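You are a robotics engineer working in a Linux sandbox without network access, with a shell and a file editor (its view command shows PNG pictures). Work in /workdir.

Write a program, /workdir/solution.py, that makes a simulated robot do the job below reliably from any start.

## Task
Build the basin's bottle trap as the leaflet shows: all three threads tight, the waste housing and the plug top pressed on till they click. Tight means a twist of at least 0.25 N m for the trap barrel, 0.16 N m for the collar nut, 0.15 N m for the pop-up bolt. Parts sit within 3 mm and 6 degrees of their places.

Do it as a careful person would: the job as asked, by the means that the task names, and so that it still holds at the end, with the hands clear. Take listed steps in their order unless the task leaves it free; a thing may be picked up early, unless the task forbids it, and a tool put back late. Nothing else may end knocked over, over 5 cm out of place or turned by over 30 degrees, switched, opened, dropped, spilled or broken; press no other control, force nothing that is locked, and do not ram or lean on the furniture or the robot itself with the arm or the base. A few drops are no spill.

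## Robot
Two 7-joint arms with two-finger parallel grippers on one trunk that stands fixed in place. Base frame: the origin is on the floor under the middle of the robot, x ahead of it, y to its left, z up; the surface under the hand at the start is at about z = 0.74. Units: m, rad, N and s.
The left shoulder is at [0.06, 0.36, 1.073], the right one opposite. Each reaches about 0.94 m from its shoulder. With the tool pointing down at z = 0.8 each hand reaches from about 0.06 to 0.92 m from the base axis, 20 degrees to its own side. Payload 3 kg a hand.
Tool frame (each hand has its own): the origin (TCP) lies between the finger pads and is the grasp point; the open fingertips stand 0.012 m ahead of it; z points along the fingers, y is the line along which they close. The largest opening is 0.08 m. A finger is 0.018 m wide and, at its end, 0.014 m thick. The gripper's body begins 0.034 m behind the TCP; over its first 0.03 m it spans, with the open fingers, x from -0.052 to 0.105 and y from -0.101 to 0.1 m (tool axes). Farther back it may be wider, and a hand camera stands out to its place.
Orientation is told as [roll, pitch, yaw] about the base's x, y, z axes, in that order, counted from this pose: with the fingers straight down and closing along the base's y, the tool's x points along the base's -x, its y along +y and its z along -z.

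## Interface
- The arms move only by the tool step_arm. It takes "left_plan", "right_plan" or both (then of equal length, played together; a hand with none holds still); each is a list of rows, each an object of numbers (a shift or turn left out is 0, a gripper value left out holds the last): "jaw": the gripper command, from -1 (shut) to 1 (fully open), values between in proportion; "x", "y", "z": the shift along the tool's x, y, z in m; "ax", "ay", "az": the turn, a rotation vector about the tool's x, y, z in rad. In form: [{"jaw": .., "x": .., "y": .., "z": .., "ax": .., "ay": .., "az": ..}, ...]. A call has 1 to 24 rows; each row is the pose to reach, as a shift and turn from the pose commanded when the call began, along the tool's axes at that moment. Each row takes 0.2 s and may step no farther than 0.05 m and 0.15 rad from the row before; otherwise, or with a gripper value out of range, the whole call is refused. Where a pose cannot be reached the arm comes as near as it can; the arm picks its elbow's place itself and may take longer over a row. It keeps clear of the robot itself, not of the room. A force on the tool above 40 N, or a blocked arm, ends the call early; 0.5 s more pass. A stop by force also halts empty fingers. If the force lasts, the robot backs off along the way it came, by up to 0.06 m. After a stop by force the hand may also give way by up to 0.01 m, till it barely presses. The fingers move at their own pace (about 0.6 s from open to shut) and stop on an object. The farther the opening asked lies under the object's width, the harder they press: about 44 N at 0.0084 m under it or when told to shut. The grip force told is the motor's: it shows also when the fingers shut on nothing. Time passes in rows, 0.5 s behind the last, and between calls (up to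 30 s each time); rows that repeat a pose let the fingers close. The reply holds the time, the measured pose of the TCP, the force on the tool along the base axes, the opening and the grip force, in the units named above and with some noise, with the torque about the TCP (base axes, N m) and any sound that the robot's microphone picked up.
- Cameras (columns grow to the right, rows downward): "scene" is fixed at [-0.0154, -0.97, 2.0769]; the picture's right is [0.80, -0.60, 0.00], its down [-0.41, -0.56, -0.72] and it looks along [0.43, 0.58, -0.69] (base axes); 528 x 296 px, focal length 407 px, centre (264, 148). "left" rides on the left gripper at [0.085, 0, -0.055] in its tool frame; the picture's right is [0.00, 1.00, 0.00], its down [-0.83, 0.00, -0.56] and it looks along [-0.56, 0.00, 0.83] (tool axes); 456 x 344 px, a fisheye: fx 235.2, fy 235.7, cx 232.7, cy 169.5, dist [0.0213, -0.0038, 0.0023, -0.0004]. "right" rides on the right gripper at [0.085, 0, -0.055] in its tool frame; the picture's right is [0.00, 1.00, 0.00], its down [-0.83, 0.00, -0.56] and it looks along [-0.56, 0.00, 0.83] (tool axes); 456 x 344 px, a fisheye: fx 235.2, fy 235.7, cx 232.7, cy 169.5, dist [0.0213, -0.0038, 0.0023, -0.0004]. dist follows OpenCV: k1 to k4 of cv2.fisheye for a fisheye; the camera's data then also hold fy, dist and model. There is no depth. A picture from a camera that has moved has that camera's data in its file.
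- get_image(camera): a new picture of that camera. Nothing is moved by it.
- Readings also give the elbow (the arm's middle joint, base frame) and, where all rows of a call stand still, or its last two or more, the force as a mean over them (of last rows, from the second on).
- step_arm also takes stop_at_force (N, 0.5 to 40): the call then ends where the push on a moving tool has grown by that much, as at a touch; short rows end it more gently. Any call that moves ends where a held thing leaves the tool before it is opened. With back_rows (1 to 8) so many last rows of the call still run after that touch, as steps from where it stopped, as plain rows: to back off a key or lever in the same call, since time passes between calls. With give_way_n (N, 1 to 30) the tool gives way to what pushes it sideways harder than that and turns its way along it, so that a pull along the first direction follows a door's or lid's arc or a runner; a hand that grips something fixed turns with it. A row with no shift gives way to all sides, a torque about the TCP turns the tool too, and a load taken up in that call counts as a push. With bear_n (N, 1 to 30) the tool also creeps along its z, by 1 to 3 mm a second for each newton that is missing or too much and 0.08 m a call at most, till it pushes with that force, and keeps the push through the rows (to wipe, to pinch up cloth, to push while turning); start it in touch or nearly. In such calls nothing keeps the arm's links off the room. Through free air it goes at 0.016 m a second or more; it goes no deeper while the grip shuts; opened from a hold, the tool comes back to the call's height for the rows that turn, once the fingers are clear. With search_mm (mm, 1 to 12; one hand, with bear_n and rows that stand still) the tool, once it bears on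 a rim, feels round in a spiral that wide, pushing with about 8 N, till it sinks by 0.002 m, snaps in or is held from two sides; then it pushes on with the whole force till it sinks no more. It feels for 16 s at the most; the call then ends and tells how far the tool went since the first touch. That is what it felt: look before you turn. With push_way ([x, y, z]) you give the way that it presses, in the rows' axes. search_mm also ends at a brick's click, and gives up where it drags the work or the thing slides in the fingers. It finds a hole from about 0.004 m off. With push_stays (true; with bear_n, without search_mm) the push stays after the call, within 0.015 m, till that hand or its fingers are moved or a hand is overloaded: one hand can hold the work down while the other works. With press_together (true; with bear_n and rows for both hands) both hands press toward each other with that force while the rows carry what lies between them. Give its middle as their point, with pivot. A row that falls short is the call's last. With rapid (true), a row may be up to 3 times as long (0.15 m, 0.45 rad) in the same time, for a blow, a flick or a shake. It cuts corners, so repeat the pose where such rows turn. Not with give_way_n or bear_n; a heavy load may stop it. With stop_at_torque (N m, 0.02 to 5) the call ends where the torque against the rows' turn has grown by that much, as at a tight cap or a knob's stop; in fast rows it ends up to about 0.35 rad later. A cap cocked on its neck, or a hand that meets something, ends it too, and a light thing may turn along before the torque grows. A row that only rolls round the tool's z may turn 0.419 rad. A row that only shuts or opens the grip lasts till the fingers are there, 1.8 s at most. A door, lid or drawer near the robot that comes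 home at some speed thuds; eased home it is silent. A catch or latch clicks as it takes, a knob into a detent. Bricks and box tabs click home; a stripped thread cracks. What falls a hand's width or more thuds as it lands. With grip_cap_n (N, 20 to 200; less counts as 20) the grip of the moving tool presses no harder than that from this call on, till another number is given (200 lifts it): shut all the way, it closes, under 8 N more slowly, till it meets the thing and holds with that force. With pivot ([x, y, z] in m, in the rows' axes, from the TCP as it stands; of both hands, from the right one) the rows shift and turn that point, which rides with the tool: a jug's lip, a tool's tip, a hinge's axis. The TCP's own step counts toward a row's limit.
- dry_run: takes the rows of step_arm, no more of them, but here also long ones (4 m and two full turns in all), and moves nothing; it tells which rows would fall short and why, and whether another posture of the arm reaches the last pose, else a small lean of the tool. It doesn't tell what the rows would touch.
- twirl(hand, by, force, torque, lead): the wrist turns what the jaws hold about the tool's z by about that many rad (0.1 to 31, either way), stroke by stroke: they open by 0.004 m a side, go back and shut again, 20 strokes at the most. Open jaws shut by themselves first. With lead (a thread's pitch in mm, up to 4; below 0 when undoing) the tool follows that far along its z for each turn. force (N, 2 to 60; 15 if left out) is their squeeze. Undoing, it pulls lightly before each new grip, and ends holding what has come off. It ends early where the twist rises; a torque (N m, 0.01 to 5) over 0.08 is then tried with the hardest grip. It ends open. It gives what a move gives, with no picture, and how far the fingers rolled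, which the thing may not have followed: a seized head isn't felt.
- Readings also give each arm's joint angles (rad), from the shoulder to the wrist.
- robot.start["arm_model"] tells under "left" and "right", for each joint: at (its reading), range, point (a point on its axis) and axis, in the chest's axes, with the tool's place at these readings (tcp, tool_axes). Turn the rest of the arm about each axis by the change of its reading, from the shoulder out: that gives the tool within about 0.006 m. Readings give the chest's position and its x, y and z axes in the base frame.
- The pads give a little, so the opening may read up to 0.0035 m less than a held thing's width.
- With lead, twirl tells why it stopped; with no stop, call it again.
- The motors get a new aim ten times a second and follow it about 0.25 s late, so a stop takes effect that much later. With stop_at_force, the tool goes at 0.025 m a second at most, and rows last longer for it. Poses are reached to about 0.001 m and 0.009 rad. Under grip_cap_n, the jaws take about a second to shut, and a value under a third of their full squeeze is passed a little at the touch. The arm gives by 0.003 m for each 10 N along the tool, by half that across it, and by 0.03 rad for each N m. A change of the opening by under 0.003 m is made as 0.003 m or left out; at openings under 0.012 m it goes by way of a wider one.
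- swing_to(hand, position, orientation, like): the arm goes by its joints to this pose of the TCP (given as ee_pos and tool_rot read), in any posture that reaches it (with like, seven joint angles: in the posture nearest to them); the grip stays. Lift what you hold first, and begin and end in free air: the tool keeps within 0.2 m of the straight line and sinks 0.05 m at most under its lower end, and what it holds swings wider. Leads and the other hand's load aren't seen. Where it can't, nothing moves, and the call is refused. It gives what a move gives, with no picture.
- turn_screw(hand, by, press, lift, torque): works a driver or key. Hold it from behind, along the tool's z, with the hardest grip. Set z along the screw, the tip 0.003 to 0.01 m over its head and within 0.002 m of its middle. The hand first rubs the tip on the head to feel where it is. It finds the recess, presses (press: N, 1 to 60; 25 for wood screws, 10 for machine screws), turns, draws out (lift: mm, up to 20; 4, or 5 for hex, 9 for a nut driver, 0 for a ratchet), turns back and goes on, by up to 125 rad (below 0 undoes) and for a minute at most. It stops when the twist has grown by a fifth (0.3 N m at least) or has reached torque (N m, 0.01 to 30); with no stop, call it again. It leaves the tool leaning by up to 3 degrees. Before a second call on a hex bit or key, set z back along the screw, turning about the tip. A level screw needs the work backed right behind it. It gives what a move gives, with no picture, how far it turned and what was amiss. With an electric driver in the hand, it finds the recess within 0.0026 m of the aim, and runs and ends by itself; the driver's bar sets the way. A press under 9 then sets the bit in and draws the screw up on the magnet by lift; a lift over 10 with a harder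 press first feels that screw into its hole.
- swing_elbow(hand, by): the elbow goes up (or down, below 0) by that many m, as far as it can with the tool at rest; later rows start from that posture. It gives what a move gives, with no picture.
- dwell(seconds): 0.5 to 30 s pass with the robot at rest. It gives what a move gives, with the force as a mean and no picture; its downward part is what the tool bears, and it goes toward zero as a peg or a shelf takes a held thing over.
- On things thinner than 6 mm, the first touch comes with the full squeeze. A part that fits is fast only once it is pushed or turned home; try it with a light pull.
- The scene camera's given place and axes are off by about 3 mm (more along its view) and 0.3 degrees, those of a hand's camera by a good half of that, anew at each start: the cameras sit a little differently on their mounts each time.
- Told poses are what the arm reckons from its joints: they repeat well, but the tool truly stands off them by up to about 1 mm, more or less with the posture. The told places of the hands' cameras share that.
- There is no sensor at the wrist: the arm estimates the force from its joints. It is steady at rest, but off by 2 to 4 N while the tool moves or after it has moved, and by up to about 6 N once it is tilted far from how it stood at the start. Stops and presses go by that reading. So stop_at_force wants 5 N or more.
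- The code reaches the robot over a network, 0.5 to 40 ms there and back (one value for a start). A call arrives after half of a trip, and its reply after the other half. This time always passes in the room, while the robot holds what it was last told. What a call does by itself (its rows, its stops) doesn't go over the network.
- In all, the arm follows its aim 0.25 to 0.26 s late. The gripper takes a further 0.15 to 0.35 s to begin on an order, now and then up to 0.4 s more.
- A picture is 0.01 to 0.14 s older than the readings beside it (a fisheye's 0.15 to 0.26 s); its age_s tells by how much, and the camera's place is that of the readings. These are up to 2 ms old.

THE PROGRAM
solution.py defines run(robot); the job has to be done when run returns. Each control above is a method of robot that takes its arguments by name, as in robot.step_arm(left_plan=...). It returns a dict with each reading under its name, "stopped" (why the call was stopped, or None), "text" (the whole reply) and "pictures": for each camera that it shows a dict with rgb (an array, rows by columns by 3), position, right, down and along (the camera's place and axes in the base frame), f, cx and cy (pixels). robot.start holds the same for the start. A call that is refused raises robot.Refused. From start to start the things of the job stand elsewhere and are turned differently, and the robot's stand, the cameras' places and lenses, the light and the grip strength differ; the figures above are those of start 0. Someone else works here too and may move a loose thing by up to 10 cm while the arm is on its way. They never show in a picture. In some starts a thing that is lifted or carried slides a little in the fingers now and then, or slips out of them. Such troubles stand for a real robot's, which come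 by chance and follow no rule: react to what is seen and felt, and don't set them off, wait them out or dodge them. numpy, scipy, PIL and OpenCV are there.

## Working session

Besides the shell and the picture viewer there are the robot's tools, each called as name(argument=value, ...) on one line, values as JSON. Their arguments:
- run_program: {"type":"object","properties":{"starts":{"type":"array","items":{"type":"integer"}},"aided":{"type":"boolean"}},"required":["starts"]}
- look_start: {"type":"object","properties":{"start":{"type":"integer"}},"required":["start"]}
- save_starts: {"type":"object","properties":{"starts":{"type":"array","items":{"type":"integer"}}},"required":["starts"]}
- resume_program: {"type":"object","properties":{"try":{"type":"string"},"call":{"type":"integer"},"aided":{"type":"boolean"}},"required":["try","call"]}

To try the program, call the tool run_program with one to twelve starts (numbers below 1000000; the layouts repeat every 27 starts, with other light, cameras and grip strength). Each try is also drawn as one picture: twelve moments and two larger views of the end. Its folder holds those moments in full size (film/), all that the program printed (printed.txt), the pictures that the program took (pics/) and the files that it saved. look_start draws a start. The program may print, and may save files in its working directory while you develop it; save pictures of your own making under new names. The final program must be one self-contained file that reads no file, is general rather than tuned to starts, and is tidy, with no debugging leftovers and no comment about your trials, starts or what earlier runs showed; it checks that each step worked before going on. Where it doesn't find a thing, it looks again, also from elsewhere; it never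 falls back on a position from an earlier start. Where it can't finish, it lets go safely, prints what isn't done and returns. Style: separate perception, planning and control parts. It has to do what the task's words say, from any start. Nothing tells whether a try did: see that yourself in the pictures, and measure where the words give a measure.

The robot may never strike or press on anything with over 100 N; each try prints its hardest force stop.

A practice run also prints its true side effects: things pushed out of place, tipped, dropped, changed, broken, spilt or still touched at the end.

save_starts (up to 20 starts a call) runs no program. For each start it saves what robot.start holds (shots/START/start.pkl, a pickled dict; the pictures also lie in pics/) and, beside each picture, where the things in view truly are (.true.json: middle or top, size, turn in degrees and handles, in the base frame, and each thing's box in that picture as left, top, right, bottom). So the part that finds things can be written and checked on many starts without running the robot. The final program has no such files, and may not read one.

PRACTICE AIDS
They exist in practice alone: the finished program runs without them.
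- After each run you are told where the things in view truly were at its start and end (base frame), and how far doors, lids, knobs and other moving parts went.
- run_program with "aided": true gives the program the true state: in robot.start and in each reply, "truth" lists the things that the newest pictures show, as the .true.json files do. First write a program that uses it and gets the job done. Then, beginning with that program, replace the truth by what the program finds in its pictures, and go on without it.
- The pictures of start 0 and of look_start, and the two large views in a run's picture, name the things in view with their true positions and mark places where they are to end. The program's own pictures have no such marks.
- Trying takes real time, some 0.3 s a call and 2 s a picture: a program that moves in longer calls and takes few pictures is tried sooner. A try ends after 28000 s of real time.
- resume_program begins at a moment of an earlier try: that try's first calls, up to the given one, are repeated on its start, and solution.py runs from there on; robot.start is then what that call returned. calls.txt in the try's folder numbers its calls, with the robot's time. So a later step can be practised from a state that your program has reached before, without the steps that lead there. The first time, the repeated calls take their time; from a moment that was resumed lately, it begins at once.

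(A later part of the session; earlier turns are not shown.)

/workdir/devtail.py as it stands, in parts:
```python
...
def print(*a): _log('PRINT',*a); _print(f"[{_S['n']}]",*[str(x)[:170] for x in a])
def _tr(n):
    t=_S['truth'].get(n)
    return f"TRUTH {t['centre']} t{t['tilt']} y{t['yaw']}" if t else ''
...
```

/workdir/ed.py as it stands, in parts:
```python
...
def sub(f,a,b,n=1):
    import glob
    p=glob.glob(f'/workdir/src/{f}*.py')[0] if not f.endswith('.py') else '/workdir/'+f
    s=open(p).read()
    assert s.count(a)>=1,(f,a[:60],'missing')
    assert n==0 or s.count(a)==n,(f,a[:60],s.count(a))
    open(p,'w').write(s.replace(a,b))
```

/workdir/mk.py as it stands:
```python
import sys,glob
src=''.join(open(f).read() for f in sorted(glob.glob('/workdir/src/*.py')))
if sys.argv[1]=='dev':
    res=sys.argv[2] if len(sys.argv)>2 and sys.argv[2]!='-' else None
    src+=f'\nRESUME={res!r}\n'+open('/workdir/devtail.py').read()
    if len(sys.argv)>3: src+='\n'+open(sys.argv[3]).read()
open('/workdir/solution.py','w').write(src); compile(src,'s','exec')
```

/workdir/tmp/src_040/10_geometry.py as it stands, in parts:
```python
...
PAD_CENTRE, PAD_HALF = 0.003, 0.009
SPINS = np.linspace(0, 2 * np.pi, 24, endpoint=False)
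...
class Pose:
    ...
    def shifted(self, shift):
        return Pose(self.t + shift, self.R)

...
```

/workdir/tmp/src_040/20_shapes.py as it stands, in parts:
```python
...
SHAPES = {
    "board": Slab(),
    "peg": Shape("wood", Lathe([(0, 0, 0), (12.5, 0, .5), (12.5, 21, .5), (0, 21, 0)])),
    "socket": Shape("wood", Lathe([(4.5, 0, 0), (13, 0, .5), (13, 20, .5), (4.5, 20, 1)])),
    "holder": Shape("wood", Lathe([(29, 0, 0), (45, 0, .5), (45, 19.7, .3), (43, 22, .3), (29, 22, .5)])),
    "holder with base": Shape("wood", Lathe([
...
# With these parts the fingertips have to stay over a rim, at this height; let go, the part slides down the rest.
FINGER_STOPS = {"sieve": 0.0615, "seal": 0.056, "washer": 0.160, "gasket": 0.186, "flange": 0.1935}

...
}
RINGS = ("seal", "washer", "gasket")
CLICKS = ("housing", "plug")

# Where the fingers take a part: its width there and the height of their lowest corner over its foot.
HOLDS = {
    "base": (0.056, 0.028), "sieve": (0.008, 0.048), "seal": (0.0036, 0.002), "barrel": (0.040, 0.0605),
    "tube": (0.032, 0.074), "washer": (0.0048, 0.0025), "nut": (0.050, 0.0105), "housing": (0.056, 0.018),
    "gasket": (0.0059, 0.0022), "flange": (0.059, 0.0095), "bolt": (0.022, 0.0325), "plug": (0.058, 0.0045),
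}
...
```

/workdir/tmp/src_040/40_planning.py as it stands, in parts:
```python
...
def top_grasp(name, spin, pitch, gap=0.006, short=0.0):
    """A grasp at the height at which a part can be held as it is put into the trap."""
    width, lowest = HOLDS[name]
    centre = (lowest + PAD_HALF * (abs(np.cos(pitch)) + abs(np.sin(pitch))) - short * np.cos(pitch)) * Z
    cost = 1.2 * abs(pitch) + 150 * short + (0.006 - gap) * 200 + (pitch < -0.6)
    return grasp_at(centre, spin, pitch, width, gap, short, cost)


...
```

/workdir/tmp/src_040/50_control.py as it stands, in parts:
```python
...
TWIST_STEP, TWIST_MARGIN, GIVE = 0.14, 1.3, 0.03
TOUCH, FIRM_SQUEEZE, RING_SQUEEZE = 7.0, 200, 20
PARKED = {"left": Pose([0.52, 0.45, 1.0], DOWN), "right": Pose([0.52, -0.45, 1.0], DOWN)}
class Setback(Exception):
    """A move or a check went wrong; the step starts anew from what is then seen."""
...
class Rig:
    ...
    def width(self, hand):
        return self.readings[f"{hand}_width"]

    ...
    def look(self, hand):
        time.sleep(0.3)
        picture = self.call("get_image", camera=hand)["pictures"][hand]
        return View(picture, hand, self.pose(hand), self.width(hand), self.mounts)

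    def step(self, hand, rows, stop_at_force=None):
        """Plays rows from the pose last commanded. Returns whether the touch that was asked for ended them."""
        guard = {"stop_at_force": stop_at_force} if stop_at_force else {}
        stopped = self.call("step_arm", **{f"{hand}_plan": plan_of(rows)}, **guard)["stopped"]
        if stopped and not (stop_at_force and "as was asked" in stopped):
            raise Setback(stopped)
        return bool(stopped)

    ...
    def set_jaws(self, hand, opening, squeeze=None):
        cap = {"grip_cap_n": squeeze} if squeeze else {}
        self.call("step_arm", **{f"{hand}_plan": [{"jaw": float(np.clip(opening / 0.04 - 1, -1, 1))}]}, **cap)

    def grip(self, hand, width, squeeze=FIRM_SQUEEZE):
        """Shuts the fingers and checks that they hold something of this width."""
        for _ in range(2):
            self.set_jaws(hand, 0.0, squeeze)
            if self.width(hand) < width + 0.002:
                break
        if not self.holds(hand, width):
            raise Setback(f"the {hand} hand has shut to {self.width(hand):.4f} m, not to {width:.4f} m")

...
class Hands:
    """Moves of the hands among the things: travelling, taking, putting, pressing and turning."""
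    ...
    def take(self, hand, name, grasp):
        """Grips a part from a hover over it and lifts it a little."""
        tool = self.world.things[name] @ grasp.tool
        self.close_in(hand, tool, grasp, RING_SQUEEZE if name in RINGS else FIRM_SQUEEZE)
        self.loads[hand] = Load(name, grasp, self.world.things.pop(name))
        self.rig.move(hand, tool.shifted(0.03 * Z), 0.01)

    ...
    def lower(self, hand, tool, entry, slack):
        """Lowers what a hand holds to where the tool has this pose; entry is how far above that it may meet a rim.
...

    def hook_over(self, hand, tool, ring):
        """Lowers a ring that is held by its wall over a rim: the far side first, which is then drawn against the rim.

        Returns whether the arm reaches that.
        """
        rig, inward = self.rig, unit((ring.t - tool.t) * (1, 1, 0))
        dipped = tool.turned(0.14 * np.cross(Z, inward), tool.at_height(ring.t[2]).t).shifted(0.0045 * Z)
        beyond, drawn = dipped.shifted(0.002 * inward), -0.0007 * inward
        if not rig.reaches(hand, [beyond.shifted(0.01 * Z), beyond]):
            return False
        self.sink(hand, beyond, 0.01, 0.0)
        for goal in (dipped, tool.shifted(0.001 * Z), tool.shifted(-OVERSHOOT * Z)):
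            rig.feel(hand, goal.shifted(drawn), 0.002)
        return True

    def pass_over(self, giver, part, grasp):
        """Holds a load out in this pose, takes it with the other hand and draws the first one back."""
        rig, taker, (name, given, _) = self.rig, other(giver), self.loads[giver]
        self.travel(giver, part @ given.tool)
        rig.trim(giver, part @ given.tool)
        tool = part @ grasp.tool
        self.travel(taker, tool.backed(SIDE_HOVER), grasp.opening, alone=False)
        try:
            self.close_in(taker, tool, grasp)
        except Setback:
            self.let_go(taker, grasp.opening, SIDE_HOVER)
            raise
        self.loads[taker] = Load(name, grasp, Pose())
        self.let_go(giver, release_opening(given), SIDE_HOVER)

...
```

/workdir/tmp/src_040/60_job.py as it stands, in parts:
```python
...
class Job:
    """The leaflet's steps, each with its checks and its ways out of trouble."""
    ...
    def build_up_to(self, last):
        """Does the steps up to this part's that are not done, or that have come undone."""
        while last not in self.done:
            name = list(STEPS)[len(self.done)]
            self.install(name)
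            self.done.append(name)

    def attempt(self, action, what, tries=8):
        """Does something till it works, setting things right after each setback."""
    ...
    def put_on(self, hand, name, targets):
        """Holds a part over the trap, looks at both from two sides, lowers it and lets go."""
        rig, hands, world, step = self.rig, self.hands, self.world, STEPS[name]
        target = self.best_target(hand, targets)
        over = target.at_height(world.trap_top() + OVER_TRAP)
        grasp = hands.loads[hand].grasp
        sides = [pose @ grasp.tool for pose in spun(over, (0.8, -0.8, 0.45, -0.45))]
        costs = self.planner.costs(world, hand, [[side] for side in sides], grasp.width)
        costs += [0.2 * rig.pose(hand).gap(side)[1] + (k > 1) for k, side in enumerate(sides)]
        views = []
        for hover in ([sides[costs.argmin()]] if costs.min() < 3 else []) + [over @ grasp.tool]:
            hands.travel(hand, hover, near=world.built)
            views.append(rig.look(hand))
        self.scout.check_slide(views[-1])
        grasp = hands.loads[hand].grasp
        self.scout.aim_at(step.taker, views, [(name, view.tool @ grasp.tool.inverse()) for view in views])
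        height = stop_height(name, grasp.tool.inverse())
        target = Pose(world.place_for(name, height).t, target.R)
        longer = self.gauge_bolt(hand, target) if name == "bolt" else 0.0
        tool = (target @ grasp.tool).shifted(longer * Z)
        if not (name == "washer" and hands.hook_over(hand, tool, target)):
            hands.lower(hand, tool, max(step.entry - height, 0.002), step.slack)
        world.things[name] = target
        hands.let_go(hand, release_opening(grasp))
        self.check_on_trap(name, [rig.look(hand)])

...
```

```bash
cd /workdir; sed -n 150,591p src/40_planning.py
```

```text
        return strain, places, joints


def grasp_at(centre, spin, pitch, width, gap, short=0.0, cost=0.0):
    """A grasp with the pads' middle at the centre, or so much short of it."""
    tool = Pose(centre, pointing(spin, pitch)).backed(PAD_CENTRE + short)
    return Grasp(tool, width, min(width + 2 * gap, 0.08), cost)


def top_grasp(name, spin, pitch, gap=0.006, short=0.0):
    """A grasp at the height at which a part can be held as it is put into the trap."""
    width, lowest = HOLDS[name]
    centre = (lowest + PAD_HALF * (abs(np.cos(pitch)) + abs(np.sin(pitch))) - short * np.cos(pitch)) * Z
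    cost = 1.2 * abs(pitch) + 150 * short + (0.006 - gap) * 200 + (pitch < -0.6)
    return grasp_at(centre, spin, pitch, width, gap, short, cost)


def upright_grasps(name, pitches, shorts=(0.0,)):
    """Grasps from all round a part, with the hand pitched by each of these degrees. Rings are taken by their wall."""
    if name not in RINGS:
        return [top_grasp(name, *choice) for choice in product(SPINS, np.radians(pitches), (0.006, 0.0032), shorts)]
    grasps, offset = [], SHAPES[name].radius - HOLDS[name][0] / 2
    for spin, pitch, side in product(SPINS, np.radians(pitches), (-1, 1)):
        grasp = top_grasp(name, spin, pitch, 0.0052)
        deeper = min(PAD_HALF * abs(np.sin(pitch)), HOLDS[name][1] - 0.0015)
        shift = side * offset * grasp.tool.R[:, 1] - deeper * Z
        grasps.append(grasp._replace(tool=grasp.tool.shifted(shift), cost=7 * abs(pitch)))
    return grasps


def placing_grasps(name):
    """The grasps with which a part may be put on upright."""
    if name in RINGS:
        return upright_grasps(name, (0, -5, 5, -10, 10, -15, 15, -21, 21))
    grasps = upright_grasps(name, (0, -8, 8, -16, 16, -26, 26, 38))
    if name not in ("flange", "plug"):
        grasps += upright_grasps(name, (52, 65, 78, 90), (0, 0.0035, 0.0065))
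    return grasps


def shifting_grasps(name, pose):
    """Other grasps for a part that rests in this pose; they only serve to take it to where there is room."""
    shape, grasps = SHAPES[name], []
    if is_upside_down(name, pose):
        return inverted_grasps(name)
    if pose.tilt < 0.7:
        grasps = upright_grasps(name, (-22, 22, -32, 32, -42, 42, -52, 52))
        higher = {"housing": 0.01, "tube": 0.01, "nut": 0.004}.get(name)
        return grasps + [g._replace(tool=g.tool.shifted(higher * Z), cost=g.cost + 0.5) for g in grasps if higher]
    if name == "barrel":
        for spin, pitch in product((np.pi / 2, -np.pi / 2), np.radians([90, 75, 105, -90, -75, -105])):
            grasps.append(grasp_at(0.005 * Z, spin, pitch, 0.058, 0.005, cost=3.0))
        for spin, pitch in product(SPINS, np.radians([90, 70, -90, -70])):
            grasp = grasp_at(0.052 * Z, spin, pitch, 0.033, 0.005, cost=2.5)
            grasps.append(grasp._replace(tool=shape.lathes[1].frame @ grasp.tool))
        return grasps + upright_grasps(name, (65, 90, -65, -90), (0, 0.0035))
    if name == "bolt":
        across = Pose(shape.middle, axes_from(-X, Z) @ turn(np.pi * X))
        for spin, pitch in product((np.pi / 2, -np.pi / 2), np.radians([0, -15, 15, -30, 30, -45, 45])):
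            lowest = -0.009 + PAD_HALF * (abs(np.cos(pitch)) + abs(np.sin(pitch)))
            grasp = grasp_at(lowest * Z, spin, pitch, shape.height, 0.005, cost=2.0)
            grasps.append(grasp._replace(tool=across @ grasp.tool))
    places = [(shape.height * share, 2 * shape.radius, 0.0) for share in (0.35, 0.5, 0.65)]
    if name == "bolt":
        places += [(0.013, 0.022, 1.5), (0.047, 0.022, 1.5), (0.0, 0.008, 3.0), (0.06, 0.008, 3.0)]
        places += [(-0.0025, 0.008, 4.0), (0.0625, 0.008, 4.0)]
    spins = np.radians([roll + side for roll in (0, 12, -12, 24, -24) for side in (0, 180)])
    pitches = np.radians([side * pitch for pitch in (90, 77, 103, 64, 116, 51, 129) for side in (-1, 1)])
    for (height, width, cost), spin, pitch, short in product(places, spins, pitches, (0, 0.004, 0.0075)):
        grasps.append(grasp_at(height * Z, spin, pitch, width, 0.0045 - short / 5, short, cost + 200 * short))
    return grasps


def inverted_grasps(name):
    """Grasps from above for a part that rests upside down."""
    (width, lowest), grasps = HOLDS_UPSIDE_DOWN[name], []
    for spin, pitch in product(SPINS, np.radians([0, -10, 10, -22, 22])):
        height = lowest + PAD_HALF * (np.cos(pitch) + abs(np.sin(pitch)))
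        grasp = grasp_at(height * Z, spin, pitch, width, 0.006, cost=5 * abs(pitch))
        grasps.append(grasp._replace(tool=end_for_end(name, Pose()) @ grasp.tool))
    return grasps


def counter_grasps(name):
    """Grasps from the side, with the camera up, by which the other hand holds a part against a twist."""
    if name == "barrel":
        return [grasp_at(OUTLET_HEIGHT * Z + 0.055 * X, np.pi, pitch, 0.032, 0.008) for pitch in np.radians([80, 86])]
    height, pitch = (0.022, 83) if name == "base" else (0.026, 93)
    return [grasp_at(height * Z, 0.0, np.radians(pitch), 0.056, 0.009, 0.003)]


def longest_run(flags):
    """The indices of the longest run of true flags round a circle."""
    n, best = len(flags), []
    for first in range(n):
        length = next((k for k in range(n) if not flags[(first + k) % n]), n)
        if length > len(best):
            best = [(first + k) % n for k in range(length)]
    return best


class Planner:
    """Chooses hand poses that an arm reaches and that keep clear of the things in the world."""

    def __init__(self, start):
        chest = Pose(start["chest position"], np.array(start["chest axes"], float).T)
        self.arms = {hand: Kinematics(start["arm_model"][hand], chest) for hand in HANDS}
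        self.shunned = []

    def setbacks(self, hand, way):
        """How often the hand has had a setback at or near a pose of this way."""
        return sum(any((np.array(tool.gap(pose)) < (0.02, 0.3)).all() for pose in way)
                   for each, tool in self.shunned if each == hand)

    @staticmethod
    def room(world, points, radii, near=(), other_hand=None):
        """For rows of balls: their least distance from the floor and the things named near, and from all else."""
        tight = (points[..., 2] - radii - world.floor(points, 0.001)).min(axis=1)
        wide = np.full(len(points), 0.05)
        low, high = points.min(axis=(0, 1)), points.max(axis=(0, 1))
        for name, pose in world.things.items():
            shape, middle = SHAPES[name], world.middle(name)
            if np.linalg.norm(middle - np.clip(middle, low, high)) < shape.bound + 0.09:
                ray = points - middle
                rows, cols = np.nonzero(np.einsum("...i,...i", ray, ray) < (shape.bound + 0.025 + radii) ** 2)
                distance = shape.distance(pose.local(points[rows, cols])) - radii[cols]
                np.minimum.at(tight if name in near else wide, rows, distance + 0.0008 * (name in near))
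        if other_hand:
            wide = np.minimum(wide, (hand_distance(points, *other_hand) - radii).min(axis=1) - 0.002)
        return tight, wide

    @staticmethod
    def easel_depth(world, points, radii):
        """How far rows of balls reach into the space behind the board in which the leaflet's easel may stand."""
        if world.board is None:
            return np.zeros(len(points))
        x, y, z = np.moveaxis(world.board.local(points), 2, 0)
        depth = np.minimum.reduce([x - 0.14 - 0.3 * z, y + 0.35, 0.14 - y, 0.275 - z]) + radii
        return np.maximum(depth.max(axis=1), 0)

    def hand_room(self, world, tools, opening, near=(), other_hand=None, load=None):
        """The room round a hand at each pose, as in room, and its depth in the easel's space."""
        centres, radii = hand_probes(opening, load)
        results = []
        for first in range(0, len(tools), 100):
            points = np.array([tool(centres) for tool in tools[first:first + 100]])
            results.append((*self.room(world, points, radii, near, other_hand), self.easel_depth(world, points, radii)))
        return [np.concatenate(column) for column in zip(*results)]

    def arm_costs(self, world, hand, tools):
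        """The strain on an arm at each tool pose; infinite where it doesn't reach or its forearm has no room."""
        strain, places, _ = self.arms[hand].solve(tools)
        shares = np.linspace(0, 0.5, 6)[:, None]
        forearm = places[:, 4, None] * (1 - shares) + places[:, 3, None] * shares
        points = np.concatenate([forearm, (places[:, 4, None] + places[:, 6, None]) / 2], axis=1)
        radii = np.full(points.shape[1], 0.068)
        room = np.minimum(*self.room(world, points, radii))
        return np.where(room < 0, np.inf, strain + 100 * self.easel_depth(world, points, radii))

    def costs(self, world, hand, ways, opening, near=(), other_hand=None, slack=0.0):
        """The cost of each way, a list of tool poses of which the first and the last have to be in reach."""
        cost, alive = np.zeros(len(ways)), np.arange(len(ways))
        shoulder = self.arms[hand].shoulder
        cost[[np.linalg.norm(way[0].backed(WRIST).t - shoulder) > ARM_LENGTH for way in ways]] = np.inf
        for k in range(len(ways[0]) if ways else 0):
            alive = np.flatnonzero(np.isfinite(cost))
            if len(alive):
                tight, wide, easel = self.hand_room(world, [ways[i][k] for i in alive], opening, near, other_hand)
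                here = 3 * np.maximum(1 - wide / 0.014, 0) ** 2 + 80 * easel - 500 * np.minimum(tight, 0)
                here[(np.minimum(tight, wide) < -slack) | (easel > 0.075)] = np.inf
                cost[alive] = np.maximum(cost[alive], here)
        for k in {0, len(ways[0]) - 1} if ways else ():
            alive = np.flatnonzero(np.isfinite(cost))
            if len(alive):
                cost[alive] += self.arm_costs(world, hand, [ways[i][k] for i in alive]) / 2
        return cost + [4 * self.setbacks(hand, way) for way in ways]

    def pick_costs(self, world, hand, name, grasps):
        """The cost of going in to each grasp and of lifting the part with it."""
        pose, cost = world.things[name], np.full(len(grasps), np.inf)
        tools = [pose @ grasp.tool for grasp in grasps]
        for opening in {grasp.opening for grasp in grasps}:
            chosen = [i for i, g in enumerate(grasps) if g.opening == opening and tools[i].axis[2] < -0.55]
            ways = [[tools[i], tools[i].shifted(0.03 * Z), tools[i].backed(0.02), tools[i].backed(HOVER)] for i in chosen]
            near = [name, *world.built] if name in world.built else [name]
            cost[chosen] = self.costs(world.changed(**{name: None}), hand, ways, opening, near)
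            own = [i for i in chosen if np.isfinite(cost[i])]
            if own:
                alone = world.changed(**dict.fromkeys(set(world.things) - {name}))
                cost[own] += np.where(self.hand_room(alone, [tools[i] for i in own], opening, near)[0] < 0, np.inf, 0)
        return cost + [grasp.cost + 0.6 * between(tool.axis, -Z) for grasp, tool in zip(grasps, tools)]

    def put_costs(self, world, hand, name, grasp, targets, slack=0.0):
        """The cost of coming down to each of the part's target poses, letting go and drawing back."""
        tools = [target @ grasp.tool for target in targets]
        rise = max(STEPS[name].entry + BOARD_Z - targets[0].t[2], 0) if world.is_at_trap(targets[0]) else 0
        ways = [[tool, tool.backed(0.025), tool.backed(HOVER), tool.shifted((rise + 0.04) * Z)] for tool in tools]
        return self.costs(world.changed(**{name: None}), hand, ways, release_opening(grasp), world.built, slack=slack)

    def carry(self, world, name, grasps, targets):
        """The cheapest way for one hand to take a part to one of the targets; None if there is none."""
        best = None
        for hand in HANDS if targets else ():
            picks, kinds = self.pick_costs(world, hand, name, grasps), {}
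            for i in np.argsort(picks):
                if not np.isfinite(picks[i]) or len(kinds) >= 10 or (best and picks[i] > best.cost):
                    break
                grasp = grasps[i]
                kind = (round(grasp.tool.R[2, 0], 2), round(grasp.tool.R[2, 1], 2), round(grasp.tool.t[2], 3),
                        np.sign(np.round(grasp.tool.t @ grasp.tool.R[:, 1], 3)))
                if kind in kinds:
                    continue
                kinds[kind] = puts = self.put_costs(world, hand, name, grasp, targets)
                if np.isfinite(puts.min()) and (best is None or picks[i] + puts.min() < best.cost):
                    best = Carry(picks[i] + puts.min(), hand, grasp, targets)
        return best

    def free_spots(self, world, name, count=4):
        """Places on the board with room round them, in easy reach and away from the trap; the best first."""
        local = lattice([0.015 * X, 0.015 * Y], (6, 21))
        spots = world.board(local)
        room = np.minimum.reduce([
            *(np.linalg.norm((spots[:, None] - pose(SHAPES[thing].skin[::9]))[..., :2], axis=2).min(axis=1)
              for thing, pose in world.others(name)),
            *(np.linalg.norm(np.maximum(np.abs(local[:, :2] - at) - RAILS_HALF, 0), axis=1) + 0.01 for at in RAILS),
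            np.linalg.norm(local[:, :2] - DISC, axis=1) - 0.005, (BOARD_HALF - np.abs(local[:, :2])).min(axis=1) + 0.02])
        reach = np.min([np.linalg.norm((spots - arm.shoulder)[:, :2], axis=1) for arm in self.arms.values()], axis=0)
        merit = (np.minimum(room, SHAPES[name].bound + 0.03) - 0.5 * np.maximum(reach - 0.72, 0)
                 - np.maximum(0.14 - np.linalg.norm(local, axis=1), 0) - 0.03 * np.linalg.norm(local, axis=1))
        if name in world.things:
            merit -= np.maximum(0.06 - np.linalg.norm((spots - world.middle(name))[:, :2], axis=1), 0)
        merit[room < SHAPES[name].radius + 0.012] = -np.inf
        chosen = []
        while len(chosen) < count and np.isfinite(merit.max()):
            chosen.append(spots[merit.argmax()])
            merit[np.linalg.norm(spots - chosen[-1], axis=1) < 0.07] = -np.inf
        return chosen

    def resting_targets(self, world, name, R):
        """Poses with the attitude R, spun about the vertical, in which a part rests on a free spot of the board."""
        shape, rest = SHAPES[name], world.changed(**{name: None})
        middle = R @ shape.middle
        foot = Pose([-middle[0], -middle[1], -(shape.skin @ R[2]).min()], R)
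        targets = [foot.turned(spin * Z, 0 * Z).shifted(spot) for spot in self.free_spots(world, name) for spin in SPINS]
        if not targets:
            return []
        points = np.array([target(shape.skin[::3]) for target in targets])
        tight, wide = self.room(rest, points, np.zeros(points.shape[1]))
        on_board = (np.abs(world.board.local(points)[..., :2]) < BOARD_HALF).all(axis=(1, 2))
        return [target for target, ok in zip(targets, (tight > -0.001) & (wide > 0.012) & on_board) if ok]

    def spots_for(self, world, hand, name, grasp, rested):
        """Targets for putting a held part down: as it rested if the hand can, else as it hangs, or a little higher."""
        attitudes = nearest_rest(name, rested), DOWN @ grasp.tool.R.T
        for lift, R in product((0.0, 0.004, 0.01, 0.02), attitudes):
            targets = [target.shifted(lift * Z) for target in self.resting_targets(world, name, R)]
            if targets and np.isfinite(self.put_costs(world, hand, name, grasp, targets, 0.003).min()):
                return targets
        return []

    def handover(self, world, giver, name, given):
        """Where to hold a part out, top foremost, and how the other hand takes it crosswise; None if it can't."""
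        toward, best = unit(self.arms[other(giver)].shoulder - self.arms[giver].shoulder), (np.inf, None)
        grasps = [top_grasp(name, azimuth(given.tool.R[:, 1]) + spin, 0.0) for spin in (0, np.pi)]
        for x, z, spin in product((0.46, 0.54), (1.0, 1.08), SPINS):
            part = Pose([x, 0, z], axes_from(toward, Z) @ turn(spin * Z))
            beside = (part @ given.tool, given.opening)
            giving = self.costs(world, giver, [[beside[0]]], given.opening)[0]
            for grasp in grasps if giving < best[0] else ():
                way = [part @ grasp.tool, (part @ grasp.tool).backed(SIDE_HOVER)]
                cost = giving + self.costs(world, other(giver), [way], grasp.opening, (), beside)[0]
                best = min(best, (cost, (part, grasp)), key=lambda choice: choice[0])
        return best[1]

    def to_trap(self, world, name):
        """The best way to take a part from where it rests straight onto the trap."""
        grasps = placing_grasps(name)
        height = stop_height(name, grasps[0].tool.inverse()) + OVERSHOOT * (name in RINGS)
        return self.carry(world, name, grasps, spun(world.place_for(name, height)))

    def to_free_spot(self, world, name):
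        """The best way to take a part to where there is room: standing if it can, else as it rests now."""
        pose = world.things[name]
        carry = None
        if 0 in RESTS[name]:
            carry = self.carry(world, name, placing_grasps(name), self.resting_targets(world, name, np.eye(3)))
        return carry or self.carry(world, name, shifting_grasps(name, pose),
                                   self.resting_targets(world, name, nearest_rest(name, pose)))

    def will_be_blocked(self, world, name):
        """Whether the trap, grown up to this part's step, will stand in the way of taking it."""
        later = world.before(name)
        if "barrel" in later.built:
            toward = azimuth(world.middle(name) - world.board.t)
            later.things["barrel"] = Pose(later.things["barrel"].t, turn(toward * Z))
        carry = self.to_trap(later, name)
        return carry is None or carry.cost > carry.grasp.cost + 3.0

    def sweep(self, world, hand, name, other_hand=None, hover=HOVER):
        """The widest sweep of a hand round an upright part that it holds from above; None if there is none."""
        foot, best = Pose(world.things[name].t), None
        spins = -np.linspace(0, 2 * np.pi, 48, endpoint=False)
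        for pitch in np.radians([0, 4, -4, 8, -8, 13, -13]):
            grasps = [top_grasp(name, spin, pitch) for spin in spins]
            ways = [[(foot @ grasp.tool).shifted(height * Z) for height in (0, hover)] for grasp in grasps]
            costs = self.costs(world.changed(**{name: None}), hand, ways, grasps[0].opening, world.built, other_hand)
            run = longest_run(costs < 3.0)
            trim = max(len(run) - 34, 0)
            run = run[trim // 2:len(run) - (trim + 1) // 2]
            angle = (len(run) - 1) * 2 * np.pi / len(spins)
            if angle > (best.angle if best else 0) + 0.5:
                best = Sweep(np.median(costs[run]) + 10 * abs(pitch) + 2 / angle, hand, grasps[run[0]].tool, angle)
            if angle > (0.9 if other_hand else 2.5):
                break
        return best

    def side_grasps(self, world, name):
        """The ways in which a hand can hold the trap from the side against a twist on this part; the best first."""
        held, found = THREADS[name].counter, []
        for hand, lift in product(HANDS, (0.05, 0.065, 0.085, 0.11) if held == "base" else (0.0,)):
            raised = world.with_trap(lambda pose: pose.shifted(lift * Z))
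            part = upright(raised.things[held])
            grasps = counter_grasps(held)
            if held != "barrel":
                grasps = [grasp._replace(tool=spin @ grasp.tool) for grasp in grasps for spin in spun(Pose())]
            ways = [[(part @ grasp.tool).backed(back) for back in (0, 0.025, 0.05, SIDE_HOVER)] for grasp in grasps]
            inward = np.array([azimuth(way[0].axis) for way in ways]) * -np.sign(self.arms[hand].shoulder[1])
            costs = self.costs(raised, hand, ways, grasps[0].opening, world.built) + 25 * lift
            if lift:
                costs += self.costs(world, hand, [way[-1:] for way in ways], grasps[0].opening, world.built) / 4
            costs += np.where(np.abs(inward - 1.15) < 0.75, 2 * (inward - 1.2) ** 2, np.inf)
            found += [Counter(cost, hand, grasp, lift, None) for cost, grasp in zip(costs, grasps) if np.isfinite(cost)]
        return sorted(found, key=lambda counter: counter.cost)

    def counter(self, world, name):
        """The best way to hold the trap with one hand and twist this part with the other; None if there is none."""
        best, tried = None, dict.fromkeys(HANDS, 0)
        for counter in self.side_grasps(world, name):
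            tried[counter.hand] += 1
            if tried[counter.hand] <= 4 and (best is None or counter.cost < best.cost - 2.0):
                raised = world.with_trap(lambda pose: pose.shifted(counter.lift * Z))
                side = upright(raised.things[THREADS[name].counter]) @ counter.grasp.tool
                beside, hover = (side, counter.grasp.opening), max(HOVER - counter.lift, 0)
                sweep = self.sweep(raised, other(counter.hand), name, beside, hover)
                if sweep and (best is None or counter.cost + sweep.cost < best.cost):
                    best = counter._replace(cost=counter.cost + sweep.cost, sweep=sweep)
        return best

    def outlet_turn(self, world, name):
        """How far, clockwise, the trap had best be turned for a hand to hold it; None if no turn will do."""
        angles = np.arange(0, 2 * np.pi, np.pi / 12 if name == "nut" else np.pi / 4)
        worlds = [world.with_trap(lambda pose: pose.turned(-angle * Z, pose.t)) for angle in angles]
        rough = np.array([min((side.cost for side in self.side_grasps(turned, name)), default=np.inf)
                          for turned in worlds])
        rough += 0.3 * np.minimum(np.maximum(np.roll(rough, 1), np.roll(rough, -1)), 5) + 1.5 * (angles > 0)
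        best = (np.inf, None)
        for k in np.argsort(rough)[:5]:
            counter = self.counter(worlds[k], name) if np.isfinite(rough[k]) else None
            if counter and rough[k] + counter.sweep.cost < best[0]:
                best = (rough[k] + counter.sweep.cost, angles[k])
        return best[1]

    def press_poses(self, world, name, tried=()):
        """Poses for pressing on a part's top with the fingertips: (cost, hand, tool) for each."""
        top, options = world.things[name](SHAPES[name].height * Z), []
        for hand, pitch in product(HANDS, np.radians([0, -7, 7, -14, 14])):
            tip = np.array([-PAD_HALF * np.sign(pitch), 0, 0.012])
            tools = [Pose(top - pointing(spin, pitch) @ tip, pointing(spin, pitch)) for spin in SPINS]
            ways = [[tool.shifted(0.003 * Z), tool.shifted(HOVER * Z)] for tool in tools]
            costs = self.costs(world.changed(**{name: None}), hand, ways, PRESS_OPENINGS[name], world.built)
            options += [(cost + 8 * abs(pitch) + 2 * sum(abs(tool.R[:, 1] @ t.R[:, 1]) for t in tried), hand, tool)
                        for cost, tool in zip(costs, tools) if np.isfinite(cost)]
        return options

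    def viewpoints(self, world, point, distance, other_hand=None, pitches=(0, -18, 18, 34), bearings=(0.0,)):
        """Tool poses from which a hand's camera has a free view of a point: (cost, hand, tool) for each."""
        tools = []
        for spin, pitch, bearing in product(SPINS, np.radians(pitches), bearings):
            R = pointing(spin, pitch)
            sight = R @ turn(bearing * Y) @ CAMERA.axis
            eye = point - distance * sight
            line = point - np.outer(np.arange(0.04, distance, 0.01), sight)
            hidden = any(SHAPES[name].hides(pose.local(line[:1]), pose.local(eye))[0]
                         for name, pose in world.things.items() if name in world.built)
            if not (hidden or other_hand and hand_distance(line, *other_hand).min() < 0.015):
                tools.append(Pose(eye - R @ CAMERA.t, R))
        found = []
        for hand in HANDS:
            costs = self.costs(world, hand, [[tool] for tool in tools], 0.08, (), other_hand, -0.005)
            found += [(cost + between(tool.axis, -Z), hand, tool) for cost, tool in zip(costs, tools) if np.isfinite(cost)]
        return found

    def routes(self, world, hand, start, goal, opening, load=None, near=(), other_hand=None):
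        """Yields ways from one tool pose to another that keep clear of the world, the more direct ones first.

        Away from its ends, a way keeps the hand and its load higher than any loose part stands.
        """
        arm = self.arms[hand]
        ends = np.minimum(*self.hand_room(world, [start, goal], opening, near, other_hand, load)[:2])
        joints = arm.solve([start, goal])[2]
        roll = (joints[1, 6] - joints[0, 6]) * np.sign(arm.axes[6, 2])
        swing = azimuth(goal.t - arm.shoulder) - azimuth(start.t - arm.shoulder)
        short = wrap(lean_and_spin(goal.R)[1] - lean_and_spin(start.R)[1])
        laps = sorted((0, -1, 1), key=lambda n: abs(short + 2 * np.pi * n - roll - swing))[:2]
        lying = [name for name in world.loose() if not world.is_at_trap(world.things[name])]
        tops = max([BOARD_Z + 0.025, *map(world.top, lying)]) + 0.008
        centres, radii = hand_probes(opening, load)
        for lap, corners in product(laps, detours(start, goal, arm.shoulder)):
            legs = [leg_between(a, b, lap * (k == len(corners) // 2 - 1)) for k, (a, b) in enumerate(pairwise(corners))]
            path = [pose for leg in legs for pose in leg]
            if not path:
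                yield [[goal]]
                return
            away = np.array([[p.gap(end)[0] + 0.05 * p.gap(end)[1] for end in (start, goal)] for p in path])
            crossing = [p for leg in legs[2:-2] or legs for p in leg
                        if min(np.linalg.norm((p.t - end.t)[:2]) for end in (start, goal)) > 0.04]
            if any((p(centres)[:, 2] - radii).min() < tops for p in crossing):
                continue
            tight, wide, easel = self.hand_room(world, path, opening, near, other_hand, load)
            needed = np.minimum((ends - 0.002 + 0.15 * away).min(axis=1), 0.016)
            if (np.minimum(tight, wide) >= needed).all() and (easel <= max(easel[0], easel[-1]) + 0.004).all():
                places = arm.solve(path[::3])[1][:, 4:]
                if np.minimum(*self.room(world, places, np.full(3, 0.06))).min() > 0:
                    yield [leg for leg in legs if leg]


def other(hand):
    return HANDS[1 - HANDS.index(hand)]


def upright(pose):
    return Pose(pose.t, axes_from(Z, pose.R[:, 0]))


def release_opening(grasp):
    return 0.0125 if grasp.width < 0.01 else min(grasp.width + 0.009, grasp.opening)


def stop_height(name, held):
    """The height over the board at which a part's foot stops as it is lowered; held is its pose in the hand."""
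    corners = np.array([(x, 0, 0.012) for x in (-PAD_HALF, PAD_HALF)])
    return max(STEPS[name].rest, FINGER_STOPS.get(name, 0) - held.local(corners)[:, 2].min())
```

```bash
cd /workdir; cat devtail.py; cat lg.sh; cat dv.py
```

```text
# ---- dev ----
import pickle, traceback, functools
_S=dict(n=0,saved=[],depth=0,rig=None,truth={},t0=time.time()); _F=open('log.txt','w')
_TN={'hair sieve':'sieve','base seal':'seal','dip tube':'tube','tube washer':'washer','waste gasket':'gasket','strainer flange':'flange','trap barrel':'barrel','collar nut':'nut','waste housing':'housing','pop-up bolt':'bolt','plug top':'plug','trap base':'base'}
def _f(x):
    if isinstance(x,Pose): return f'<{x.t[0]*1000:.1f} {x.t[1]*1000:.1f} {x.t[2]*1000:.1f} t{np.degrees(x.tilt):.1f} x{np.degrees(azimuth(x.R[:,0])):.0f}>'
    if isinstance(x,(float,np.floating)): return f'{x:.4g}'
    if isinstance(x,np.ndarray): return str(np.round(x,4).tolist())
    if isinstance(x,Carry): return f'Carry({x.cost:.1f} {x.hand} {_f(x.grasp)})'
    if isinstance(x,Grasp): return f'G{_f(x.tool)}w{x.width}'
    if isinstance(x,(tuple,list)): return '('+' '.join(map(_f,x))+')' if len(x)<7 else f'[{len(x)}]'
    if isinstance(x,View): return f'v{x.k}'
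    if isinstance(x,(str,int,bool,np.bool_)) or x is None: return str(x)
    return '.'
def _log(*a):
    r=_S['rig']; _F.write(f"{_S['n']:4d} {r.readings['time_s'] if r else 0:6.0f} "+' '*_S['depth']+' '.join(map(_f,a))+'\n'); _F.flush()
_print=print
def print(*a): _log('PRINT',*a); _print(f"[{_S['n']}]",*[str(x)[:170] for x in a])
def _tr(n):
    t=_S['truth'].get(n)
    return f"TRUTH {t['centre']} t{t['tilt']} y{t['yaw']}" if t else ''
def _trace(owner,name,after=None,enter=True):
    f=owner[name] if isinstance(owner,dict) else getattr(owner,name)
    def g(*a,**k):
        args=a if isinstance(owner,dict) else a[1:]
        if enter: _log(name,*args)
        _S['depth']+=1; t=time.process_time()
        try: r=f(*a,**k)
        finally: _S['depth']-=1
        t=time.process_time()-t
        if not enter: _log(name,*args,'->',r,after(a,r) if after else '',f'cpu{t:.0f}' if t>2 else '')
        return r
    owner.__setitem__(name,g) if isinstance(owner,dict) else setattr(owner,name,g)
_call=Rig.call
def _c(self,control,**k):
    _S['n']+=1; _S['rig']=self; r=_call(self,control,**k)
    if r.get('stopped') and 'as was asked' not in r['stopped']: _log('STOPPED',r['stopped'])
    for l in r['text'].split('\n'):
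        if 'heard' in l or 'fall short' in l: _log('TEXT',l[:220])
    return r
Rig.call=_c
_look=Rig.look
def _l(self,hand):
    v=_look(self,hand); v.k=len(_S['saved']); R=self.readings
    _S['truth']={_TN[t['name']]:t for t in R.get('truth') or [] if t['name'] in _TN}
    _S['saved'].append(dict(name=str(_S['n']),cam=hand,pic=R['pictures'][hand],truth=R.get('truth'),read={k:x for k,x in R.items() if k.startswith(hand)},
        things={k:(p.t,p.R) for k,p in _S['job'].world.things.items()},built=list(_S['job'].world.built),mounts={h:(m.t,m.R) for h,m in self.mounts.items()}))
    return v
Rig.look=_l
def _mid(a,r):
    if r[1] is None: return ''
    off=SHAPES[a[0]].middle+(0.0175*X if a[0]=='barrel' else 0); return f'mid{_f(r[1](off))} '+_tr(a[0])
def _held(a,r):
    off=SHAPES[a[0]].middle+(0.0175*X if a[0]=='barrel' else 0); d=a[1].gap(r[1]); return f'd{_f(r[1].t-a[1].t)} a{d[1]:.3f} mid{_f((a[2][0].tool@r[1])(off))} '+_tr(a[0])
G=globals()
for n in('refit','fit_on_trap','search'): _trace(G,n,_mid,False)
_trace(G,'fit_held',_held,False); _trace(G,'fit_slid',_held,False); _trace(G,'thread_ripple',None,False)
_trace(Rig,'feel',lambda a,r:f'at{_f(a[0].pose(a[1]))} F{_f(a[0].force(a[1]))}',False)
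_trace(Rig,'grip',lambda a,r:f"w{a[0].width(a[1])} f{a[0].readings[a[1]+'_finger_force']}",False)
_trace(Rig,'push',lambda a,r:f'z{a[0].pose(a[1]).t[2]:.4f} F{_f(a[0].force(a[1]))}',False)
_trace(Rig,'strains',None,False); _trace(Hands,'sink',None,False); _trace(G,'fit_lean',None,False); _trace(Rig,'swing')
for n in('to_trap','to_free_spot','outlet_turn'): _trace(Planner,n,None,False)
for n in('travel','_leave','take','let_go','lower','press','wind','twist','pass_over','hook_over','hold_as'): _trace(Hands,n)
for n in('survey','relocate','find','inspect','look_at'): _trace(Scout,n)
for n in('recover','move_aside','set_down','put_on','press_on','turn_part','tighten','hold_trap','release_trap','turn_over','straighten','check_last_step'): _trace(Job,n)
_trace(Scout,'aim_at',lambda a,r:_f(a[0].world.things[a[1]])+_tr(a[1]),False)
_install=Job.install
def _i(self,name):
    _log('=====',name,f"real{time.time()-_S['t0']:.0f} cpu{time.process_time():.0f}"); _dump(self); return _install(self,name)
_tighten=Job.tighten
def _t(self,name): _dump(self); return _tighten(self,name)
Job.tighten=_t
def _dump(self):
    w=self.world; P=lambda p:(p.t,p.R)
    pickle.dump(dict(things={k:P(p) for k,p in w.things.items()},board=P(w.board),built=w.built,mounts={h:P(m) for h,m in self.rig.mounts.items()},done=self.done,fastened=self.fastened,at_work=self.hands.at_work,inspected=self.scout.inspected,start=_S['start'],n=_S['n'],readings={k:x for k,x in self.rig.readings.items() if k not in('pictures','truth')}),open(f"state{_S['n']}.pkl",'wb'))
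Job.install=_i
def run(robot):
    st=pickle.load(open(RESUME,'rb')) if RESUME else None
    if st:
        for k,x in {**st['readings'],**st['start']}.items(): robot.start.setdefault(k,x)
    _S['start']={k:robot.start[k] for k in('arm_model','chest position','chest axes')}
    job=_S['job']=Job(robot); _S['rig']=job.rig
    try:
        try:
            if st:
                w=job.world; w.board=Pose(*st['board']); w.things.update({k:Pose(*p) for k,p in st['things'].items()}); w.built+=st['built']; job.done+=st['done']; job.fastened|=st.get('fastened',set())
                job.rig.mounts.update({h:Pose(*p) for h,p in st['mounts'].items()}); job.hands.at_work.update(st['at_work']); job.scout.inspected|=st['inspected']; _S['n']=st['n']
                if 'EXTRA' in G: EXTRA(job)
                for name in STEPS:
                    if name not in job.done: job.attempt(lambda:job.build_up_to(name),f'fitting the {name}')
            else: job.build()
        except Setback as s: print(f'Stopping: {s}')
        job.finish()
    except Exception: _print(traceback.format_exc()[-900:]); _log(traceback.format_exc())
    finally: pickle.dump(_S['saved'],open('saved.pkl','wb'))
#!/bin/bash
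# lg.sh run from to [width]
awk -v a=$2 -v b=$3 '$1>=a && $1<=b || $1!~/^[0-9]+$/' /workdir/runs/$1/log.txt | sed -E 's/ +/ /g; s/\(v[0-9 v]+\)//; s/ \. / /' | cut -c1-${4:-190}
import glob,pickle,numpy as np,cv2
def build(upto='99'):
    return ''.join(open(f).read() for f in sorted(glob.glob('/workdir/src/*.py')) if f.split('/')[-1][:2]<=upto)
exec(compile(build(),'built','exec'))
TN={'hair sieve':'sieve','base seal':'seal','dip tube':'tube','tube washer':'washer','waste gasket':'gasket','strainer flange':'flange','trap barrel':'barrel','collar nut':'nut','waste housing':'housing','pop-up bolt':'bolt','plug top':'plug','trap base':'base','grey draining board':'holder'}
def rpy2R(r): return Rotation.from_euler('xyz',r).as_matrix()@np.diag([-1.,1,-1])
def tpose(t):
    n=TN[t['name']]; s=SHAPES[n]; c=np.array(t['centre']); y=np.radians(t['yaw'])
    if n=='holder': return Pose([c[0],c[1],BOARD_Z])
    if t['tilt']>60:
        a=heading(y-np.pi/2)*(-1 if n=='bolt' else 1); ti=np.radians(t['tilt']); a=a*np.sin(ti)+Z*np.cos(ti); R=axes_from(a,heading(y))
    else: R=axes_from(Z,heading(y))
    off=s.middle+(0.0175*X if n=='barrel' else 0)
    P=Pose(c-R@off,R)
    if t['tilt']==0 and abs(P.t[2]-BOARD_Z)<0.0012: P.t[2]=BOARD_Z
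    return P
def loadrun(run):
    S=pickle.load(open(f'/workdir/runs/{run}/saved.pkl','rb')); mounts={h:Pose() for h in HANDS}; out=[]
    for s in S:
        h=s['cam']
        if h=='scene': continue
        r=s['read']; v=View(s['pic'],h,Pose(r[h+'_ee_pos'],rpy2R(r[h+'_tool_rot'])),r[h+'_width'],mounts)
        v.name=s['name']; v.rgb=s['pic']['rgb']; v.raw={TN[t['name']]:t for t in (s['truth'] or []) if t['name'] in TN}; v.truth={k:tpose(t) for k,t in v.raw.items()}; out.append(v)
    return out
def draw(v,things,sc=3,crop=None,mask=False,label=''):
    im=np.ascontiguousarray(v.rgb).copy()
    if mask: im[v.open_to<1]=(im[v.open_to<1]*0.7+np.array([60,0,60])).astype(np.uint8)
    im=cv2.resize(im,None,fx=sc,fy=sc,interpolation=cv2.INTER_CUBIC)
    for n,p in things.items():
        c=Contour(v,n,p,things.items())
        for q,w in zip(c.pixels,c.weights):
            cv2.circle(im,tuple(np.rint(((q+0.5)*sc-0.5)*16).astype(int)),16,(255,0,0) if w>0.4 else (255,0,255),-1,cv2.LINE_AA,4)
    if crop is not None:
        c,r=crop; u=((v.project(c)+0.5)*sc).astype(int); r=int(r*sc); im=np.pad(im,((r,r),(r,r),(0,0)))
        u=np.clip(u,0,np.array(im.shape[1::-1])-2*r); im=im[u[1]:u[1]+2*r,u[0]:u[0]+2*r]
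    im=np.ascontiguousarray(im[::-1,::-1]); cv2.putText(im,label,(4,16),0,0.55,(255,255,0),2); return im
def sheet(ims,cols,out='/workdir/tmp/a.png'):
    H=max(i.shape[0] for i in ims);W=max(i.shape[1] for i in ims)
    ims=[np.pad(i,((0,H-i.shape[0]),(0,W-i.shape[1]),(0,0))) for i in ims]
    while len(ims)%cols: ims.append(np.zeros_like(ims[0]))
    cv2.imwrite(out,np.vstack([np.hstack(ims[i:i+cols]) for i in range(0,len(ims),cols)])[:,:,::-1])
def load2(run):
    S=pickle.load(open(f'/workdir/runs/{run}/saved.pkl','rb')); V=loadrun(run)
    for k,(s,v) in enumerate(zip(S,V)):
        v.k=k; v.mounts={h:Pose(*p) for h,p in s['mounts'].items()}; v.things={n:Pose(*p) for n,p in s['things'].items()}; v.built=s['built']; v.read=s['read']
    return V
def wld(v):
    w=World(); w.things=dict(v.things); w.built=list(v.built); w.board=Pose(w.things['holder'].t,turn(Z*(azimuth(w.things['peg'].t-w.things['holder'].t)-np.arctan2(.32,.06)))); return w
def byname(V,*ns): return [next(v for v in V if int(v.name)==n) for n in ns]
def start_of(run):
    return pickle.load(open(sorted(glob.glob(f'/workdir/runs/{run}/state*.pkl'))[0],'rb'))['start']
def fp(x): return f'<{x.t[0]*1000:.1f} {x.t[1]*1000:.1f} {x.t[2]*1000:.1f} t{np.degrees(x.tilt):.1f} x{np.degrees(azimuth(x.R[:,0])):.0f}>'
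```

```bash
cd /workdir; cat > tmp/e.py <<'EOF'
import sys; sys.path.insert(0,'/workdir')
from ed import sub
sub('20','"washer": (0.0048, 0.0025)','"washer": (0.0392, 0.0015)')
sub('20','"washer": 0.160, "gasket": 0.186','"gasket": 0.186')
sub('20','''RINGS = ("seal", "washer", "gasket")
''','''RINGS = ("seal", "washer", "gasket")
# These rings have to stay round and are taken by their wall; the washer is taken across, barely squeezed.
HELD_BY_WALL = ("seal", "gasket")
''')
sub('40','''    """Grasps from all round a part, with the hand pitched by each of these degrees. Rings are taken by their wall."""
    if name not in RINGS:
        return [top_grasp(name, *choice) for choice in product(SPINS, np.radians(pitches), (0.006, 0.0032), shorts)]
    grasps, offset = [], SHAPES[name].radius - HOLDS[name][0] / 2
    for spin, pitch, side in product(SPINS, np.radians(pitches), (-1, 1)):
        grasp = top_grasp(name, spin, pitch, 0.0052)
        deeper = min(PAD_HALF * abs(np.sin(pitch)), HOLDS[name][1] - 0.0015)
        shift = side * offset * grasp.tool.R[:, 1] - deeper * Z
        grasps.append(grasp._replace(tool=grasp.tool.shifted(shift), cost=7 * abs(pitch)))
    return grasps
''','''    """Grasps from all round a part, with the hand pitched by each of these degrees."""
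    if name not in RINGS:
        return [top_grasp(name, *choice) for choice in product(SPINS, np.radians(pitches), (0.006, 0.0032), shorts)]
    grasps, offset = [], SHAPES[name].radius - HOLDS[name][0] / 2
    for spin, pitch, side in product(SPINS, np.radians(pitches), (-1, 1) if name in HELD_BY_WALL else (0,)):
        grasp = top_grasp(name, spin, pitch, 0.0052)
        deeper = min(PAD_HALF * abs(np.sin(pitch)), HOLDS[name][1] - 0.0015)
        shift = side * offset * grasp.tool.R[:, 1] - deeper * Z
        grasps.append(grasp._replace(tool=grasp.tool.shifted(shift), cost=7 * abs(pitch)))
    return grasps
''')
sub('40','OVERSHOOT * (name in RINGS)','OVERSHOOT * (name in HELD_BY_WALL)')
sub('50','''        """Shuts the fingers and checks that they hold something of this width."""
        for _ in range(2):
            self.set_jaws(hand, 0.0, squeeze)
''','''        """Shuts the fingers and checks that they hold something of this width. With no squeeze they barely dent it."""
        for _ in range(2):
            self.set_jaws(hand, 0.0 if squeeze else width - DENT, squeeze)
''')
sub('50','TOUCH, FIRM_SQUEEZE, RING_SQUEEZE = 7.0, 200, 20','TOUCH, FIRM_SQUEEZE, DENT = 7.0, 200, 0.0014\nRING_SQUEEZES = {"seal": 20, "washer": 0, "gasket": 20}')
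sub('50','RING_SQUEEZE if name in RINGS else FIRM_SQUEEZE','RING_SQUEEZES.get(name, FIRM_SQUEEZE)')
s=open('/workdir/src/50_control.py').read()
a=s.index('    def hook_over'); b=s.index('    def pass_over')
open('/workdir/src/50_control.py','w').write(s[:a]+s[b:])
sub('60','''        if not (name == "washer" and hands.hook_over(hand, tool, target)):
            hands.lower(hand, tool, max(step.entry - height, 0.002), step.slack)
''','''        hands.lower(hand, tool, max(step.entry - height, 0.002), step.slack)
''')
EOF
python tmp/e.py; sed -i "s/,'hook_over'//" devtail.py
cat > extra_w.py <<'EOF'
_lg=Hands.let_go
def _lg2(self,hand,*a):
    self.rig.look(hand); print('before release',self.rig.width(hand),self.rig.readings[hand+'_finger_force'],_tr('washer'),_tr('tube')); _lg(self,hand,*a)
Hands.let_go=_lg2
def EXTRA(job):
    job.attempt(lambda:job.build_up_to('washer'),'w',3); job.rig.look('left'); print(_tr('washer'),_tr('tube'))
    raise Setback('end')
Job.finish=lambda s:None
EOF
python mk.py dev /workdir/runs/040_start25/state325.pkl extra_w.py; grep -n '===== washer' runs/040_start*/log.txt | awk -F: '!s[$1]++' | cut -c1-90
```

```text
runs/040_start13/log.txt:311: 397    616 ===== washer real1413 cpu113
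runs/040_start15/log.txt:259: 371    607 ===== washer real2020 cpu311
runs/040_start17/log.txt:235: 326    578 ===== washer real1966 cpu321
runs/040_start2/log.txt:227: 310    510 ===== washer real1788 cpu326
runs/040_start20/log.txt:227: 306    494 ===== washer real1048 cpu85
runs/040_start22/log.txt:271: 370    641 ===== washer real2010 cpu350
runs/040_start24/log.txt:323: 444    938 ===== washer real2821 cpu926
runs/040_start25/log.txt:253: 325    516 ===== washer real1114 cpu96
runs/040_start26/log.txt:280: 374    606 ===== washer real1135 cpu91
runs/040_start4/log.txt:225: 307    501 ===== washer real1112 cpu96
runs/040_start8/log.txt:301: 395    642 ===== washer real1314 cpu135
```

resume_program(try="040_start25", call=325, aided=true)

```text
start 25: the program ran to its end; ended at 822 s after 231 calls; force stops 0; side effects: none; picture: runs/043_start25/film.png
truly, at the start (base frame, m): hair sieve middle [0.746, -0.137, 0.777], turned 169.0 degrees; base seal middle [0.672, 0.105, 0.759], turned -90.0 degrees; dip tube middle [0.892, 0.386, 0.756], turned 133.0 degrees; tube washer middle [0.746, 0.319, 0.751], turned 34.0 degrees; waste gasket middle [0.672, -0.255, 0.76], turned -90.0 degrees; strainer flange middle [0.817, -0.08, 0.757], turned 3.0 degrees; trap barrel middle [0.768, 0.205, 0.772], turned 164.0 degrees; collar nut middle [0.665, -0.004, 0.758], turned 17.0 degrees; waste housing middle [0.666, -0.107, 0.769], turned -158.0 degrees; pop-up bolt middle [0.717, -0.39, 0.759], turned 77.0 degrees; plug top middle [0.792, -0.36, 0.758], turned 35.0 degrees; trap base middle [0.74, -0.03, 0.776], turned -90.0 degrees; grey draining board middle [0.74, -0.03, 0.755], turned -90.0 degrees
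truly, at the end (base frame, m): base seal middle [0.74, -0.031, 0.792], turned -177.0 degrees; dip tube middle [0.74, -0.03, 0.859], turned 91.0 degrees; tube washer middle [0.745, 0.318, 0.751], turned 37.0 degrees; waste gasket middle [0.672, -0.255, 0.76], turned -90.0 degrees; strainer flange middle [0.77, -0.242, 0.757], turned -13.0 degrees; trap barrel middle [0.757, -0.027, 0.831], turned 12.0 degrees; collar nut middle [0.665, -0.004, 0.758], turned 17.0 degrees; waste housing middle [0.666, -0.107, 0.769], turned -158.0 degrees; pop-up bolt middle [0.717, -0.39, 0.759], turned 77.0 degrees; plug top middle [0.792, -0.36, 0.758], turned 35.0 degrees; trap base middle [0.74, -0.03, 0.776], turned 168.0 degrees; grey draining board middle [0.74, -0.03, 0.755], turned -90.0 degrees; bottle trap leaflet middle [1.019, -0.148, 0.873], turned -86.0 degrees; green draining board middle [0.94, 0.034, 0.602], turned 180.0 degrees
[353] before release 0.0378 0.1 TRUTH [0.746, 0.318, 0.751] t0 y30.0 TRUTH [0.74, -0.031, 0.859] t0 y91.0
[367] While w: the washer does not sit right on the trap
[447] before release 0.0378 0.1 TRUTH [0.745, 0.318, 0.751] t0 y33.0 TRUTH [0.74, -0.031, 0.859] t0 y91.0
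[461] While w: the washer does not sit right on the trap
[542] before release 0.0378 1.0 TRUTH [0.745, 0.318, 0.751] t0 y37.0 TRUTH [0.74, -0.03, 0.859] t0 y91.0
[556] While w: the washer does not sit right on the trap
[556] Stopping: gave up w
```

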